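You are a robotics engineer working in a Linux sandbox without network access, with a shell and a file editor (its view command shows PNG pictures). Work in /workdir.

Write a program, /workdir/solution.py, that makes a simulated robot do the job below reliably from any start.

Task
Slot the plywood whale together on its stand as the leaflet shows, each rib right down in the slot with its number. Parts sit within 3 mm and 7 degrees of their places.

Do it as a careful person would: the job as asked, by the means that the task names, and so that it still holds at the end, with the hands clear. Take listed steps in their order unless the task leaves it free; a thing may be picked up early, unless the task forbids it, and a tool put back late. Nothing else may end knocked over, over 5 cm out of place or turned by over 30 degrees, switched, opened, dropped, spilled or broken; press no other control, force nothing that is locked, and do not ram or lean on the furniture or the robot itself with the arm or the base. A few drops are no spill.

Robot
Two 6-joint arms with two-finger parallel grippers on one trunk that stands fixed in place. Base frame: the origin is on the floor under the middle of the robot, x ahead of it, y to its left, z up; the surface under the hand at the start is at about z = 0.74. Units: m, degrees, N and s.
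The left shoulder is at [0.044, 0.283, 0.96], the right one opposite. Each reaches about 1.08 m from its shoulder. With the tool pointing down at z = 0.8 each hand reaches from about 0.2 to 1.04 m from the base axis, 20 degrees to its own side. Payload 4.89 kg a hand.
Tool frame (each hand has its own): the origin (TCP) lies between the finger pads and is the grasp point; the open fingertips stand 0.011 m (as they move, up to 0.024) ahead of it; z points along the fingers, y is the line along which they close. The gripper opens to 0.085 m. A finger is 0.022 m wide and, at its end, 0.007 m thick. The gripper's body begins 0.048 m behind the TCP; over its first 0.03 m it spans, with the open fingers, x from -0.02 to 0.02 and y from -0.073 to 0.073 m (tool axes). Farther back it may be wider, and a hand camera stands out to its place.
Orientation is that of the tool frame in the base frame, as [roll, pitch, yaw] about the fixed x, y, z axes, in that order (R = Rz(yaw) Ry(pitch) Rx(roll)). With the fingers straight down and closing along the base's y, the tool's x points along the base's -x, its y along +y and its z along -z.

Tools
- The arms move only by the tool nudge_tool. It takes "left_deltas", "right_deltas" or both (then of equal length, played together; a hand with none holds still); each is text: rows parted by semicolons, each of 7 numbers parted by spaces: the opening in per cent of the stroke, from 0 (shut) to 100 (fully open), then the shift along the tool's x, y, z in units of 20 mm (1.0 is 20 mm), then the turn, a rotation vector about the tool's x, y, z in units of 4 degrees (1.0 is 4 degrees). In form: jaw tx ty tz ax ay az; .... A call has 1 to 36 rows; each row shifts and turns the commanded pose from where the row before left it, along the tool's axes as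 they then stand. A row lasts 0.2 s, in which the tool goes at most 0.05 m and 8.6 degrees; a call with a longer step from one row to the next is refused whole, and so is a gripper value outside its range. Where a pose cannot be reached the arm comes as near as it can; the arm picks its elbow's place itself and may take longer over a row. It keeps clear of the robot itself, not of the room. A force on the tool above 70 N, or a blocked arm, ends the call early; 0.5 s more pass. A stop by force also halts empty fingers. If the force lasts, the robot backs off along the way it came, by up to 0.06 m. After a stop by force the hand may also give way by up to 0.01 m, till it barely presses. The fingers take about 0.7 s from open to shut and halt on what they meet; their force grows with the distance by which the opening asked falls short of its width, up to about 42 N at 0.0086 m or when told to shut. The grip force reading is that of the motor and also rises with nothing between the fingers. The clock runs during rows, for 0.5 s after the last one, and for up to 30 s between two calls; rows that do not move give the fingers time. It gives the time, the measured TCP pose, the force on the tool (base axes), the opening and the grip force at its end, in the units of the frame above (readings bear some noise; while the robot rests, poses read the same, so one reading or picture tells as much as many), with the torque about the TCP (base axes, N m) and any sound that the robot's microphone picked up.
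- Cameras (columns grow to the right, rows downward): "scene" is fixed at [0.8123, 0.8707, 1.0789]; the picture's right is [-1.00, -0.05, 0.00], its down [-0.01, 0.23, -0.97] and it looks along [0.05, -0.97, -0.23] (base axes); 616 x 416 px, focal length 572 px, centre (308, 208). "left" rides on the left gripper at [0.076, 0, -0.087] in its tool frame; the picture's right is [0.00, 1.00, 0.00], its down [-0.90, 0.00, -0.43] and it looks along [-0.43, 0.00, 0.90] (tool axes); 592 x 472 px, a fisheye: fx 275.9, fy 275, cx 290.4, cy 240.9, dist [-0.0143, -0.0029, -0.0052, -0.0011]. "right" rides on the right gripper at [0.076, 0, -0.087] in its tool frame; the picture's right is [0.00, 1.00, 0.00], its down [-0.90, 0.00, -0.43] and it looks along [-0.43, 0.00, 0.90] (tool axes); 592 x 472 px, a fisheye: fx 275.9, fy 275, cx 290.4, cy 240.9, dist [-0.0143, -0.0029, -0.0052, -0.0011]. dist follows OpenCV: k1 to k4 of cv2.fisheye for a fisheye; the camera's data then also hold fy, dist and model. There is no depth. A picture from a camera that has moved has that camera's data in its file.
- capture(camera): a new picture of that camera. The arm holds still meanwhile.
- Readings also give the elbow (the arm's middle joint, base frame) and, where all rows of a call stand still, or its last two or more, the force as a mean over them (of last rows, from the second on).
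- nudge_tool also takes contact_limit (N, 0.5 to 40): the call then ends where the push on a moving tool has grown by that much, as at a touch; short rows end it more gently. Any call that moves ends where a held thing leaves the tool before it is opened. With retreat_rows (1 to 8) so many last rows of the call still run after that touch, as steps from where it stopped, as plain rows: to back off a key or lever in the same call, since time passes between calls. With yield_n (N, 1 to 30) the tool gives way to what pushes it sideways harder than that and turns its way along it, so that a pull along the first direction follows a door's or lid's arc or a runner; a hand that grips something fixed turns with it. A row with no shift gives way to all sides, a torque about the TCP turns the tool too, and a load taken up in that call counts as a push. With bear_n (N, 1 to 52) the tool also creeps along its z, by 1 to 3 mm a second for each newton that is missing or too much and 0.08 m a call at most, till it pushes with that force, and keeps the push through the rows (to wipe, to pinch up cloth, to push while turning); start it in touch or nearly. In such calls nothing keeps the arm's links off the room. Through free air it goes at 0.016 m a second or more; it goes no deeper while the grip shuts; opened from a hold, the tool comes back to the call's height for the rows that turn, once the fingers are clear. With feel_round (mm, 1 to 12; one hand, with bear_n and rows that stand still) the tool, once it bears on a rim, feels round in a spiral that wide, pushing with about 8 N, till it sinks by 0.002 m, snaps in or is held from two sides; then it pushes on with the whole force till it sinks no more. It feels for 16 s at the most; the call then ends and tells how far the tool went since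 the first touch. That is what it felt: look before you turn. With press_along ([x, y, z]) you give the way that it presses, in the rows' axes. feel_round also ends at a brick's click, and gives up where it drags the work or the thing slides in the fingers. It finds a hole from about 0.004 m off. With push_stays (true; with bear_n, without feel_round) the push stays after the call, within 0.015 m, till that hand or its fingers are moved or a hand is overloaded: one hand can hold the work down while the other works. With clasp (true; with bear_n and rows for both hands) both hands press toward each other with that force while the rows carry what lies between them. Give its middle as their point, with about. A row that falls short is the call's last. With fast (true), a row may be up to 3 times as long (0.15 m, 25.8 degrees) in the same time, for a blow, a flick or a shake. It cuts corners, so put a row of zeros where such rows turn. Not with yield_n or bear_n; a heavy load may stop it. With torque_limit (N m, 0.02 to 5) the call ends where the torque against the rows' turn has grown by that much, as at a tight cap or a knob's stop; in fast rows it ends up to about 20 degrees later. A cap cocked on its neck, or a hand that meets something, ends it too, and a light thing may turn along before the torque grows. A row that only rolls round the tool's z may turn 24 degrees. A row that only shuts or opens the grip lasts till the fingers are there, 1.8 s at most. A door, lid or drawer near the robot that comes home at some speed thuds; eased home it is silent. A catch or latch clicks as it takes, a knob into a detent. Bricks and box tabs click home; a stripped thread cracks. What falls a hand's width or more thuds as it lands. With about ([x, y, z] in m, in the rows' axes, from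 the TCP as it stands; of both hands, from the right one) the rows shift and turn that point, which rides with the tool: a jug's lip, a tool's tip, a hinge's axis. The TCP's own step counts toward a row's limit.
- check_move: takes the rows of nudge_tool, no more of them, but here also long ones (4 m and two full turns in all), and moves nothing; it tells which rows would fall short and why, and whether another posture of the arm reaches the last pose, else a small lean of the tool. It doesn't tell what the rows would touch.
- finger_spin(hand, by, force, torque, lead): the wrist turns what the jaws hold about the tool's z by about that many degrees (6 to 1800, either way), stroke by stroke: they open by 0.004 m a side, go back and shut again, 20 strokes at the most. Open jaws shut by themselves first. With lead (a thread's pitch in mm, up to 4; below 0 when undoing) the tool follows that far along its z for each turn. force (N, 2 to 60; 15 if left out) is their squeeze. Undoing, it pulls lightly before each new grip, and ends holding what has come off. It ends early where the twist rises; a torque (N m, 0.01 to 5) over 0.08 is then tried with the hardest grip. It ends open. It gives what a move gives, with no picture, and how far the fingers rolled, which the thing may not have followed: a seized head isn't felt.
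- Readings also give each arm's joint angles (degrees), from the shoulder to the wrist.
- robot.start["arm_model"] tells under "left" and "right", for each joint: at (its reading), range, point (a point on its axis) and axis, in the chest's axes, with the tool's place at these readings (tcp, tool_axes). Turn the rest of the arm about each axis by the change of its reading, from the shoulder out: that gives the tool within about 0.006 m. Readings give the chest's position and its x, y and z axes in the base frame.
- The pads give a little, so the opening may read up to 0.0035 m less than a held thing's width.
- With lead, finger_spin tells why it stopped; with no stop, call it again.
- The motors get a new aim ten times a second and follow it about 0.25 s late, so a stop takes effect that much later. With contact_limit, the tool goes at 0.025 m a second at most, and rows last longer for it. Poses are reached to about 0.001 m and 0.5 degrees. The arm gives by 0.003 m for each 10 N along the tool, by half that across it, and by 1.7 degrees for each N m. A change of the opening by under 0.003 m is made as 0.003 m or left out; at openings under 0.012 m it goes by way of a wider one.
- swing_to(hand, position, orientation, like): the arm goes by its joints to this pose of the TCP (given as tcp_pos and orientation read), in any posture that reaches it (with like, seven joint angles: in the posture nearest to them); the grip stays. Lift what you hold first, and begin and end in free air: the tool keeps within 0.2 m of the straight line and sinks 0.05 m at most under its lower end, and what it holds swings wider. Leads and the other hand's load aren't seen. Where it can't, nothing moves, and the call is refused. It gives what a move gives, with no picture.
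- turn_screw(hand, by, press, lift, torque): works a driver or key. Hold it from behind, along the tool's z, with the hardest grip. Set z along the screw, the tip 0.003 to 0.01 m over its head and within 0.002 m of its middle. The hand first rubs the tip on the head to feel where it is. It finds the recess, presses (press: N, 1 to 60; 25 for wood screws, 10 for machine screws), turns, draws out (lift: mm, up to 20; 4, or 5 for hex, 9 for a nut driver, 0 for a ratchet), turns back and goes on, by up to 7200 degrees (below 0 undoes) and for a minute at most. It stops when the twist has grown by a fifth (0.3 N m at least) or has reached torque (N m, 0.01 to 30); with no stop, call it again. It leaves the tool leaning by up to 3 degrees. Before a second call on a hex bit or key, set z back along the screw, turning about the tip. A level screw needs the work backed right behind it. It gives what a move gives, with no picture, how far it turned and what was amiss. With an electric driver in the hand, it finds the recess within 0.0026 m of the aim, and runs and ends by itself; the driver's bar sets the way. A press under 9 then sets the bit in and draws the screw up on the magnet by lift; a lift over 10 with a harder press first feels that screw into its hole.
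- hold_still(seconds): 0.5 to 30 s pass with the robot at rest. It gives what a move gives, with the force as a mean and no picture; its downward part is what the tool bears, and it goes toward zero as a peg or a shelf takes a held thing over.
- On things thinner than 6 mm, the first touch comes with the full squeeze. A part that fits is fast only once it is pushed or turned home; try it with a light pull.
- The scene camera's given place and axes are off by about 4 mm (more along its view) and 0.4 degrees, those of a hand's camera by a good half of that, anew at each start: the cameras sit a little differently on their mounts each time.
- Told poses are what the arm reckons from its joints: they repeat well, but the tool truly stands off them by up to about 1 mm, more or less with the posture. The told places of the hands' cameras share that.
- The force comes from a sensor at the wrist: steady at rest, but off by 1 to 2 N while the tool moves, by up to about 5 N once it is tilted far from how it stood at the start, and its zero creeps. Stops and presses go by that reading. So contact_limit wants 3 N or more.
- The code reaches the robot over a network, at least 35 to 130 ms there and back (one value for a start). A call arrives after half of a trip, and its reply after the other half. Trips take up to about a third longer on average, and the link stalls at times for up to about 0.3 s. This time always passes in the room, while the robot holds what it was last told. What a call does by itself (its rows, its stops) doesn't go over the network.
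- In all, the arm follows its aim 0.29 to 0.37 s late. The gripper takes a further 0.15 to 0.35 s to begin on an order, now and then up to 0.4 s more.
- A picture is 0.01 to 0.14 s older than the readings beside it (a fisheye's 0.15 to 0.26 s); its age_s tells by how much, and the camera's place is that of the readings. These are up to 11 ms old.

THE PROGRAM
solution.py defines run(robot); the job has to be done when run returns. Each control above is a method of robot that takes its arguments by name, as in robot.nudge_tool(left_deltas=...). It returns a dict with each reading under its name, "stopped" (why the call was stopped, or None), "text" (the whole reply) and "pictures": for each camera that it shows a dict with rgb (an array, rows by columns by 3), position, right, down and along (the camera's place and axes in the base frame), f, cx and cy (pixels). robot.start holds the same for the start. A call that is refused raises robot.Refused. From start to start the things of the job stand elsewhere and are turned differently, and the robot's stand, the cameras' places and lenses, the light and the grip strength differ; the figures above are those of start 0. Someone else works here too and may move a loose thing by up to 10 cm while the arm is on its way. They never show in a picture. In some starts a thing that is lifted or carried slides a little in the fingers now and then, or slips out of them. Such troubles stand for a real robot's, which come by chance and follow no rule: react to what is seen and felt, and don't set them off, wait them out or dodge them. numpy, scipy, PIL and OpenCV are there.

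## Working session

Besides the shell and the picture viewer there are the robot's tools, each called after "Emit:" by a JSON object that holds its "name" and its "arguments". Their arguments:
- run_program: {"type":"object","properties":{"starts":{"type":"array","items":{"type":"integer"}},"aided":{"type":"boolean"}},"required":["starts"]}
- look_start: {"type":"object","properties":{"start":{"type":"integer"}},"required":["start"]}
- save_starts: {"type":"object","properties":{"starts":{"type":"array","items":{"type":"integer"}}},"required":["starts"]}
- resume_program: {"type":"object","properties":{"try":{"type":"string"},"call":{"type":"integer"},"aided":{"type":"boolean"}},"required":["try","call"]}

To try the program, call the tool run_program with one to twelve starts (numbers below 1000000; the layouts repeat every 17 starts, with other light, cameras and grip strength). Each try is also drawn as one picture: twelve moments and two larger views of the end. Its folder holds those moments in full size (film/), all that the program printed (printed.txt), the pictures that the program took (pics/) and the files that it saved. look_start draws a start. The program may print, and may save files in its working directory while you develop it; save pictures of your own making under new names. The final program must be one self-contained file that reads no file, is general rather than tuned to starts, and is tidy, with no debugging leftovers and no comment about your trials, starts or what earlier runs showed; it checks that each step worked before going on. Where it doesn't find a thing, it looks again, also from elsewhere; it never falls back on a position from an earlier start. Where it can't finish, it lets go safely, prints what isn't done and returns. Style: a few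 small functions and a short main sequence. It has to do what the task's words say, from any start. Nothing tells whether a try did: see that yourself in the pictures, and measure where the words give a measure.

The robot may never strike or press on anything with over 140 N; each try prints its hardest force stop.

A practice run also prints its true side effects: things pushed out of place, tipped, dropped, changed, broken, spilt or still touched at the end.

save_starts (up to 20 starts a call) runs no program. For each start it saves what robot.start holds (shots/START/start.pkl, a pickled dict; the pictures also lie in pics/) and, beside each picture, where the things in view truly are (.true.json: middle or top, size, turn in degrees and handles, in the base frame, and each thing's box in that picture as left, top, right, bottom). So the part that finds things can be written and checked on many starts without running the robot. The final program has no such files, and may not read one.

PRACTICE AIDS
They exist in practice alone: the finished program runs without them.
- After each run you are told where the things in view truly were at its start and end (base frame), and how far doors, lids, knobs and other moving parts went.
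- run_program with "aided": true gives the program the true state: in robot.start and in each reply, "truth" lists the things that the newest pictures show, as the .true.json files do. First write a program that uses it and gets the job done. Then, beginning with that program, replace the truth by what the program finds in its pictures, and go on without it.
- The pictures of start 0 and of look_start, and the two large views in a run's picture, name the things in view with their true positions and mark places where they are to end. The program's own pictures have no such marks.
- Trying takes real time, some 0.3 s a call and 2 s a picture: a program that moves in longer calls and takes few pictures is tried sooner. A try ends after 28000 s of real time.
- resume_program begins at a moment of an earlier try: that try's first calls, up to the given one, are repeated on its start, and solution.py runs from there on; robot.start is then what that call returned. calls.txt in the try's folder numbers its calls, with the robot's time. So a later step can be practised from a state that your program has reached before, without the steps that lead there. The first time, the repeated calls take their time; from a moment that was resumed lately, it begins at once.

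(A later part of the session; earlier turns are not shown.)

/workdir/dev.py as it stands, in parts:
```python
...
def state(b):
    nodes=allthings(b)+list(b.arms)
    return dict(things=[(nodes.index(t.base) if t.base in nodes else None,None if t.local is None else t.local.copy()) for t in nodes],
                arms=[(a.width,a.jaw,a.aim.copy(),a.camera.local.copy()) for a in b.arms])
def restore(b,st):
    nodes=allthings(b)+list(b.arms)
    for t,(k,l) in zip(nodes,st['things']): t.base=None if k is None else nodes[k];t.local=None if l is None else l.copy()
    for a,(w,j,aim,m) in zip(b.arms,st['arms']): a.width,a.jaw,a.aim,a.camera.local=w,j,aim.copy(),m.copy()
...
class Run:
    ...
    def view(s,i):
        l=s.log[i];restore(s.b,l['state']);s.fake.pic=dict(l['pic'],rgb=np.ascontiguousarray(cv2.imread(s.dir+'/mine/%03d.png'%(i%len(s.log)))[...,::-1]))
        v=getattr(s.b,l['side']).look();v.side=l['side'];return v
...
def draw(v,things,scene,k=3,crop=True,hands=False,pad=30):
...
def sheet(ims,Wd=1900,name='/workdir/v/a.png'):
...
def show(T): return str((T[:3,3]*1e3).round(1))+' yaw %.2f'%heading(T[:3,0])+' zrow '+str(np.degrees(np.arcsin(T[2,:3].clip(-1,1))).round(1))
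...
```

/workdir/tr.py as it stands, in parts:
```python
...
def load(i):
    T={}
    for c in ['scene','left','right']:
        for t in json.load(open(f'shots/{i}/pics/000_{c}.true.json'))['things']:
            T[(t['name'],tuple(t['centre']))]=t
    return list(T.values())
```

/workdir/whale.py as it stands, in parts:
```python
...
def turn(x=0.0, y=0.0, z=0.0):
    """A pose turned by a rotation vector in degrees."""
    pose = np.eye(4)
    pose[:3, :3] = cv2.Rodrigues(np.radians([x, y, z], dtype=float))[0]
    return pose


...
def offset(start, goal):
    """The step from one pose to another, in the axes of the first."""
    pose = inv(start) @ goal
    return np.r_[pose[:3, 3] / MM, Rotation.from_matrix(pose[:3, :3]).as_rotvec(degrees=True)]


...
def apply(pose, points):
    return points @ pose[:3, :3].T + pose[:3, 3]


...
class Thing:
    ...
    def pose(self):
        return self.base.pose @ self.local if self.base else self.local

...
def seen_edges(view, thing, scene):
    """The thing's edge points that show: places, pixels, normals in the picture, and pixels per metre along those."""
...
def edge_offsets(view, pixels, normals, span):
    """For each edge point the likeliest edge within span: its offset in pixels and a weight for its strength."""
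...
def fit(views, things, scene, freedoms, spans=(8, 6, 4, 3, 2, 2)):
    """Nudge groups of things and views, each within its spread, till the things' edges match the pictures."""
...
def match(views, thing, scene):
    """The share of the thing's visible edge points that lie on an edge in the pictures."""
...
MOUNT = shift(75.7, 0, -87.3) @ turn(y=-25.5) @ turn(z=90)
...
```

Emit:
{"name": "run_program", "arguments": {"starts": [0]}}

```text
start 0: the program ran to its end; ended at 45 s after 27 calls; force stops 0; side effects: none; picture: runs/008_start0/film.png
truly, at the start (base frame, m): whale stand middle [0.818, -0.063, 0.752], turned -94.0 degrees; forked post middle [0.736, 0.323, 0.788], turned -12.0 degrees; forked post middle [0.675, -0.324, 0.788], turned 15.0 degrees; whale spine middle [0.972, 0.002, 0.798], turned -87.0 degrees; whale rib middle [0.878, 0.269, 0.793], turned -12.0 degrees; whale rib middle [0.843, -0.369, 0.791], turned 15.0 degrees; whale rib middle [0.745, -0.295, 0.788], turned 15.0 degrees; whale rib middle [0.783, 0.187, 0.785], turned -12.0 degrees; whale rib middle [0.815, -0.266, 0.782], turned 15.0 degrees; whale rib middle [0.855, 0.163, 0.778], turned -12.0 degrees; whale rib middle [0.772, -0.396, 0.775], turned 15.0 degrees; whale rib middle [0.806, 0.29, 0.771], turned -12.0 degrees; whale rib middle [0.699, -0.411, 0.768], turned 15.0 degrees; whale rib middle [0.721, 0.252, 0.764], turned -12.0 degrees; water spout middle [0.706, 0.186, 0.779], turned -12.0 degrees; tail fluke middle [0.963, -0.313, 0.757], turned -13.0 degrees
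truly, at the end (base frame, m): whale stand middle [0.818, -0.063, 0.752], turned -94.0 degrees; forked post middle [0.736, 0.323, 0.788], turned -12.0 degrees; forked post middle [0.675, -0.324, 0.788], turned 15.0 degrees; whale spine middle [0.972, 0.002, 0.798], turned -87.0 degrees; whale rib middle [0.878, 0.269, 0.793], turned -12.0 degrees; whale rib middle [0.843, -0.369, 0.791], turned 15.0 degrees; whale rib middle [0.745, -0.295, 0.788], turned 15.0 degrees; whale rib middle [0.783, 0.187, 0.785], turned -12.0 degrees; whale rib middle [0.815, -0.266, 0.782], turned 15.0 degrees; whale rib middle [0.855, 0.163, 0.778], turned -12.0 degrees; whale rib middle [0.772, -0.396, 0.775], turned 15.0 degrees; whale rib middle [0.806, 0.29, 0.771], turned -12.0 degrees; whale rib middle [0.699, -0.411, 0.768], turned 15.0 degrees; whale rib middle [0.721, 0.252, 0.764], turned -12.0 degrees; water spout middle [0.706, 0.186, 0.779], turned -12.0 degrees; tail fluke middle [0.963, -0.313, 0.757], turned -13.0 degrees
time 29.250452995300293 45.1 27
```

```bash
cd /workdir; cat > t1.py <<'EOF'
from dev import *
R=Run('008');b=R.b
ims=[]
for i in range(12):
    v=R.view(i);ims.append(draw(v,b.scene,b.scene,k=1,crop=False,hands=i in(0,)))
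sheet(ims,1800)
EOF
python t1.py
```

```text
(no output)
```

View /workdir/v/a.png

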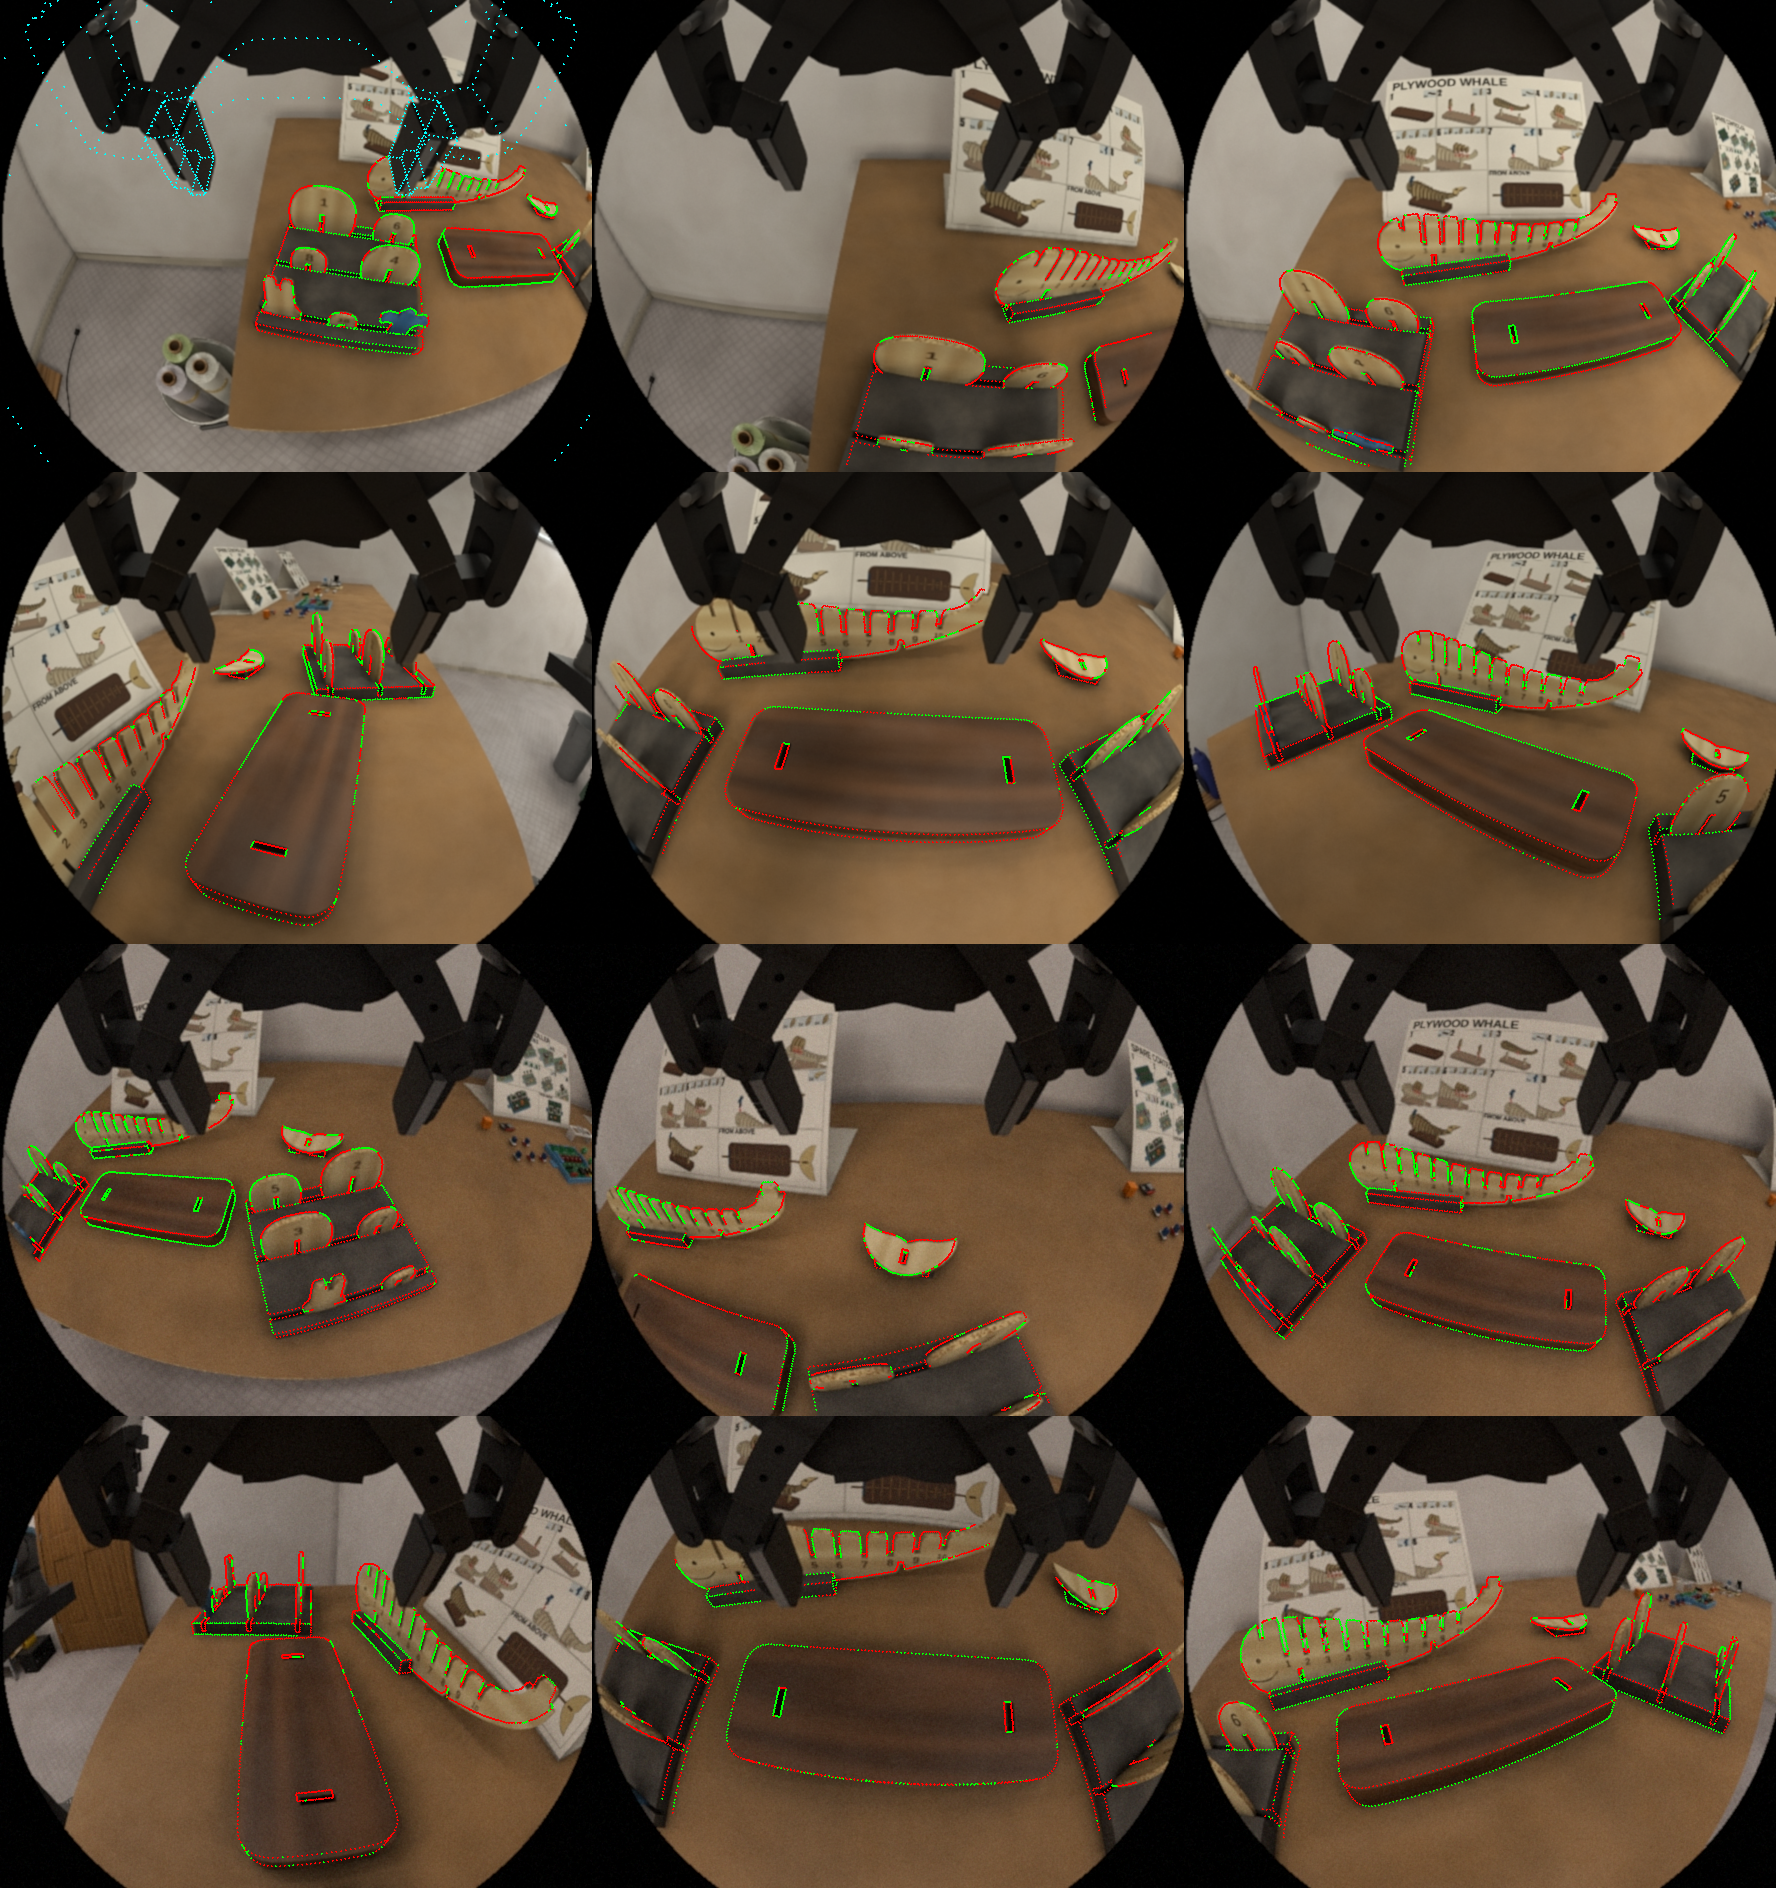

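```bash
cd /workdir; cat > t1.py <<'EOF'
from dev import *
R=Run(sys.argv[1]);b=R.b
V=[R.view(i) for i in range(12)]
racked=[p for p in b.parts if p.base in b.racks]
FLAT=[6,6,.1,.01,.01,3]
t=time.time()
things=[b.stand,*b.racks,b.spine,b.fluke]+racked
fr=[([x],FLAT) for x in (b.stand,*b.racks,b.holder,b.fluke)]+[([b.spine],[.3,1,3,1,.3,1])]+[([p],[.2,.2,3,.5,.3,1]) for p in racked]
fr+=[([a.camera]+[v for v in V if v.side==a.name],[3,3,3,.4,.4,.4]) for a in b.arms]
fit(V,things,b.scene,fr)
print(time.time()-t)
for a in b.arms: print(a.name,offset(MOUNT,a.camera.local))
print([ (x.name,round(match(V,x,b.scene),2)) for x in things])
L=[v.local.copy() for v in V]
fit(V,things,b.scene,fr+[([v],[.5,.5,.5,.1,.1,.1]) for v in V],(3,2,2))
for v,l in zip(V,L):
    told=np.array(v.picture['position'])-(v.base.pose@MOUNT)[:3,3]
    print(v.side,offset(l,v.local),'world',(v.pose[:3,3]-(v.base.pose@l)[:3,3])*1e3,'told-mine',told*1e3)
for a in b.arms: print(a.name,offset(MOUNT,a.camera.local))
print([ (x.name,round(match(V,x,b.scene),2)) for x in things])
for x in [b.stand,*b.racks,b.spine,b.fluke]: print(x.name,show(x.pose))
for p in racked: print(p.name,offset(turn(y=-90),p.local),-p.plate.low[1]*1e3)
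pickle.dump((state(b),[v.local for v in V]),open('cal_%s.pkl'%sys.argv[1],'wb'))
sheet([draw(V[2],[b.spine,b.holder],b.scene,4),draw(V[7],[b.fluke,b.block],b.scene,5),draw(V[0],[b.racks[0]]+[p for p in racked if p.base is b.racks[0]],b.scene,4),draw(V[6],[b.racks[1]]+[p for p in racked if p.base is b.racks[1]],b.scene,4)],1700)
EOF
python t1.py 008
```

```text
7.436092853546143
left [ 0.54  0.38 -2.64 -0.13  0.08 -0.24]
right [ 1.11  0.12  2.57 -0.26 -0.06 -0.1 ]
[('stand', np.float32(0.75)), ('rack', np.float32(0.81)), ('rack', np.float32(0.84)), ('spine', np.float32(0.76)), ('fluke', np.float32(0.75)), ('post 1', np.float32(0.86)), ('post 2', np.float32(0.77)), ('rib 1', np.float32(0.8)), ('rib 2', np.float32(0.76)), ('rib 3', np.float32(0.88)), ('rib 4', np.float32(0.87)), ('rib 5', np.float32(0.85)), ('rib 6', np.float32(0.84)), ('rib 7', np.float32(0.88)), ('rib 8', np.float32(0.79)), ('rib 9', np.float32(0.73)), ('rib 10', np.float32(0.77)), ('spout', np.float32(0.81))]
left [ 0.27 -0.3  -0.16 -0.05 -0.02  0.02] world [-0.33  0.27 -0.1 ] told-mine [0.45 0.37 0.65]
left [ 0.08  0.02 -0.35 -0.03 -0.03  0.01] world [-0.25  0.08  0.24] told-mine [0.26 0.51 0.6 ]
left [-0.06 -0.41 -0.11 -0.06  0.01  0.05] world [-0.33 -0.01 -0.28] told-mine [0.48 0.54 0.59]
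left [ 0.12 -0.54  0.15 -0.06  0.03 -0.06] world [ 0.09  0.15 -0.54] told-mine [0.21 0.43 0.65]
left [-0.15 -0.28  0.19 -0.05  0.02 -0.04] world [-0.08 -0.15 -0.33] told-mine [0.52 0.64 0.56]
left [-0.33 -0.4  -0.27 -0.09  0.01  0.06] world [-0.19 -0.49 -0.25] told-mine [0.33 0.93 0.72]
right [ 0.32 -0.2   0.29  0.01  0.    0.01] world [ 0.06  0.32 -0.35] told-mine [ 0.26  0.84 -0.32]
right [ 0.2   0.01 -0.24 -0.    0.01 -0.  ] world [-0.17  0.2   0.16] told-mine [-0.11  0.9   0.05]
right [ 0.3  -0.01 -0.25 -0.01 -0.03  0.02] world [-0.26  0.26  0.13] told-mine [ 0.15  1.   -0.25]
right [ 0.28  0.05  0.16 -0.12  0.04  0.09] world [-0.25  0.21 -0.04] told-mine [ 0.35  1.35 -0.53]
right [ 0.15 -0.05 -0.1   0.03 -0.05  0.02] world [-0.09  0.15  0.06] told-mine [0.09 0.84 0.08]
right [ 0.23 -0.14 -0.15 -0.02 -0.08 -0.08] world [-0.06  0.3  -0.06] told-mine [ 0.05  0.89 -0.32]
left [ 0.53  0.06 -2.73 -0.19  0.08 -0.23]
right [ 1.36  0.06  2.52 -0.28 -0.08 -0.09]
[('stand', np.float32(0.76)), ('rack', np.float32(0.83)), ('rack', np.float32(0.84)), ('spine', np.float32(0.77)), ('fluke', np.float32(0.74)), ('post 1', np.float32(0.87)), ('post 2', np.float32(0.78)), ('rib 1', np.float32(0.81)), ('rib 2', np.float32(0.78)), ('rib 3', np.float32(0.91)), ('rib 4', np.float32(0.87)), ('rib 5', np.float32(0.86)), ('rib 6', np.float32(0.87)), ('rib 7', np.float32(0.88)), ('rib 8', np.float32(0.79)), ('rib 9', np.float32(0.75)), ('rib 10', np.float32(0.78)), ('spout', np.float32(0.83))]
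stand [819.  -63.1 751.9] yaw -93.88 zrow [-0.  0. 90.]
rack [795.6 240.6 746.1] yaw -12.39 zrow [ 0. 90.  0.]
rack [ 758.4 -343.4  746. ] yaw 15.22 zrow [ 0. 90.  0.]
spine [972.2  19.4 771.9] yaw -87.65 zrow [-3.  86.9  0.6]
fluke [ 955.7 -311.9  757. ] yaw -103.36 zrow [ 0.  0. 90.]
post 1 [-68.22  14.96  75.02  -0.2    0.06  -0.06] 15.0
post 2 [-40.24  14.99  74.98  -0.08  -0.04  -0.04] 15.0
rib 1 [-44.92  46.9  -75.15   0.25  -0.1    0.23] 47.0
rib 2 [ 48.15  45.09 -75.02   0.14  -0.1   -0.06] 45.0
rib 3 [-50.05  42.58   0.03  -0.13  -0.03   0.19] 42.5
rib 4 [55.34 39.22 -0.04 -0.47  0.   -0.05] 39.0
rib 5 [-59.84  35.81 -75.11  -0.12  -0.07  -0.04] 35.50000000000001
rib 6 [ 63.05  32.45 -75.08  -0.31   0.22   0.21] 32.0
rib 7 [55.01 29.04  0.06 -0.47  0.03 -0.02] 29.0
rib 8 [-50.09  25.54  -0.05  -0.64   0.03  -0.02] 25.500000000000004
rib 9 [49.73 21.99 75.    0.02  0.07 -0.01] 22.0
rib 10 [ 5.4  18.52 75.03 -0.36 -0.01 -0.01] 18.5
spout [71.97 12.99 75.02 -0.04  0.02  0.  ] 12.9
```

View /workdir/v/a.png

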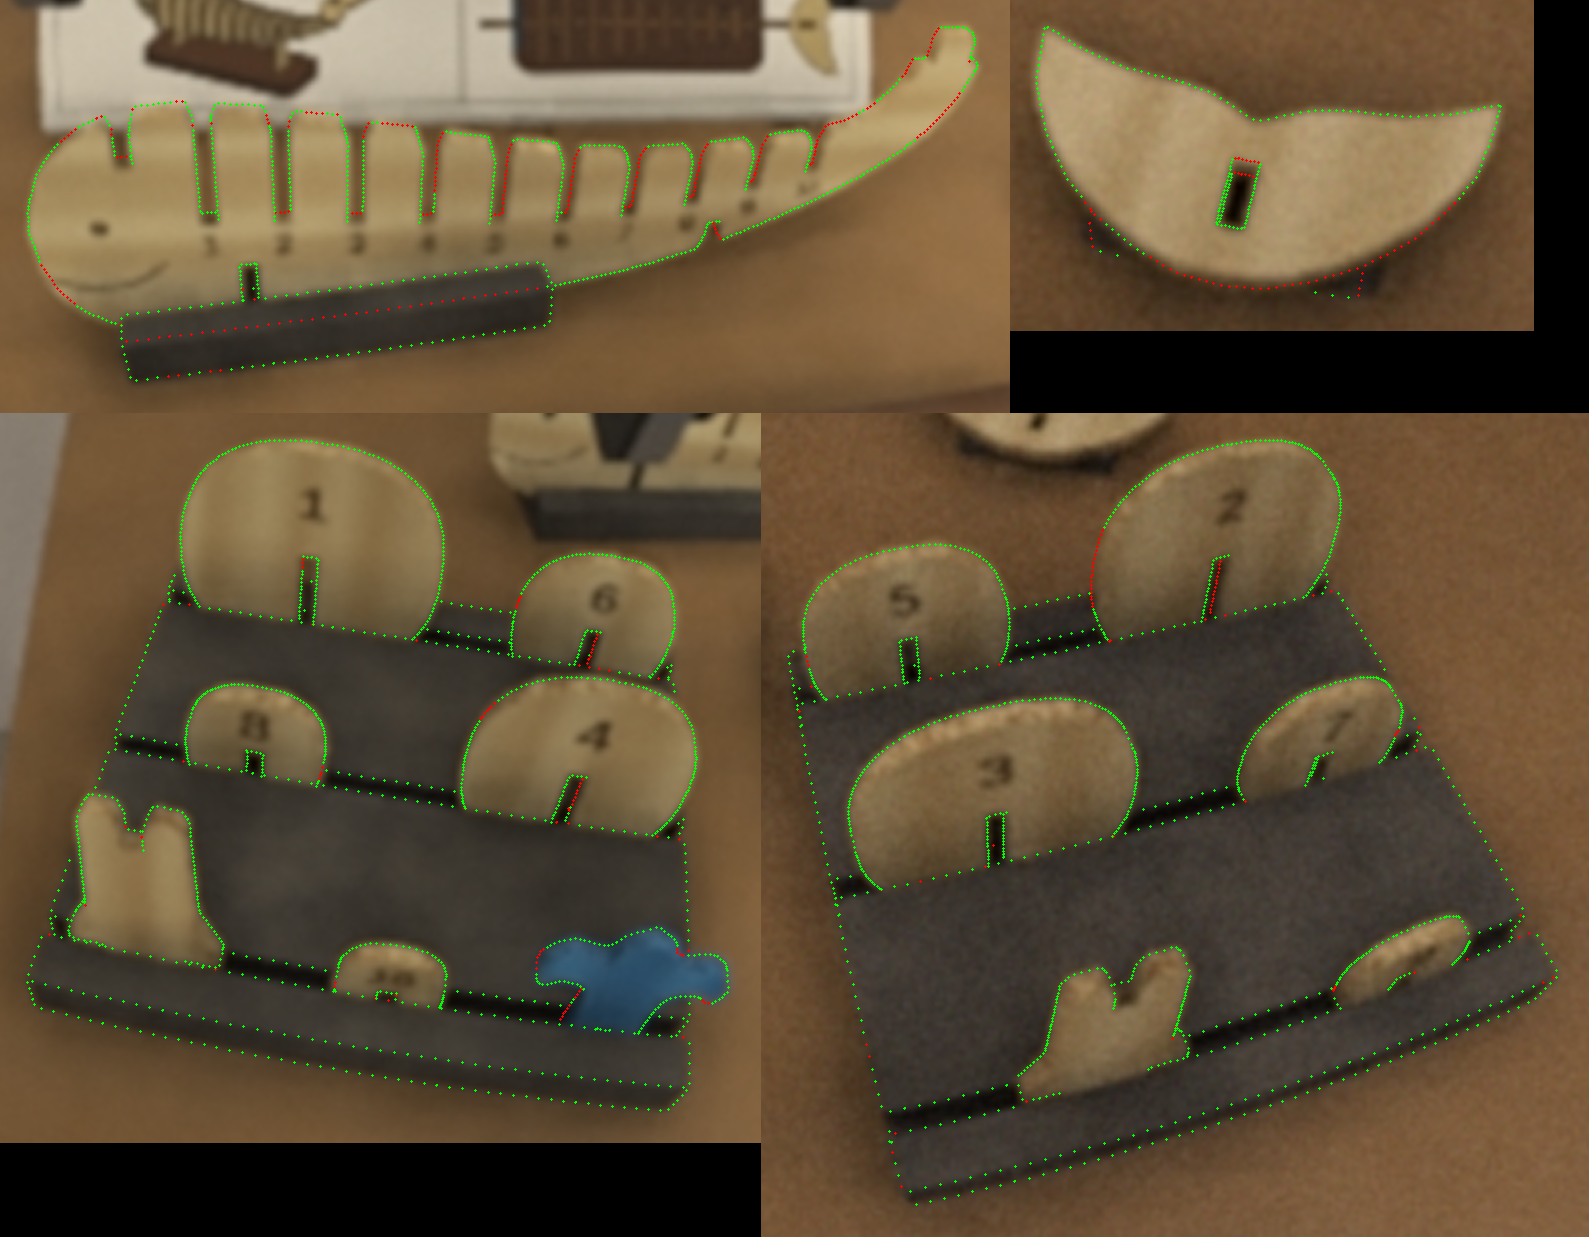

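```bash
cd /workdir; cat >> dev.py <<'EOF'
def shape_residuals(V,thing,scene,span=5):
    """local points, local outward direction, outward miss in mm, weight"""
    out=[]
    for v in V:
        P,px,nm,sl=seen_edges(v,thing,scene);m,w=edge_offsets(v,px,nm,span)
        out.append(np.c_[apply(inv(thing.pose),P)*1e3,sl@thing.pose[:3,:3]*1e-3,m,w])
    return np.vstack(out)
def load_cal(n,count=12):
    R=Run(n);V=[R.view(i) for i in range(count)];st,L=pickle.load(open('/workdir/cal_%s.pkl'%n,'rb'));restore(R.b,st)
    for v,l in zip(V,L): v.local=l
    return R.b,V
EOF
cat > t2.py <<'EOF'
from dev import *
b,V=load_cal('008')
for t,ax,vals in ((b.racks[0],2,(-100,100)),(b.racks[1],2,(-100,100)),(b.racks[0],0,(-95,95)),(b.racks[1],0,(-95,95)),(b.holder,2,(-80,80)),(b.holder,0,(-18,18)),(b.block,0,(-31,31)),(b.block,1,(-18,18)),(b.stand,0,(-135,135)),(b.stand,1,(-52,52))):
    A=shape_residuals(V,t,b.scene,12 if t is not b.stand else 3)
    for x in vals:
        s=(abs(A[:,ax]-x)<.1)&(abs(A[:,3+ax])>.6*norm(A[:,3:6],axis=1))&(A[:,7]>.5)
        if s.sum(): print(t.name,ax,x,s.sum(),np.percentile(x+A[s,6]/A[s,3+ax],[25,50,75]))
EOF
python t2.py
```

```text
rack 2 -100 113 [-99.98 -99.8  -99.51]
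rack 2 100 503 [ 99.69  99.97 100.5 ]
rack 2 -100 401 [-100.39 -100.06  -99.57]
rack 2 100 65 [ 99.74 100.02 100.19]
rack 0 -95 275 [-95.39 -94.94 -94.63]
rack 0 95 175 [94.55 94.92 95.36]
rack 0 -95 143 [-98.75 -94.88 -94.58]
rack 0 95 331 [94.45 94.87 95.3 ]
holder 2 -80 100 [-81.82 -80.61 -79.98]
holder 2 80 152 [78.86 79.8  80.76]
holder 0 -18 805 [-19.7  -19.22  -4.32]
block 0 -31 44 [-33.85 -32.85 -24.74]
block 0 31 26 [29.87 33.59 34.51]
block 1 -18 114 [-15.42  -6.57  -3.81]
block 1 18 2 [ 8.8  13.78 18.76]
stand 0 -135 237 [-135.32 -134.78 -134.39]
stand 0 135 186 [134.33 134.89 135.19]
stand 1 -52 1222 [-52.22 -51.71 -50.83]
stand 1 52 541 [51.79 52.12 52.44]
```

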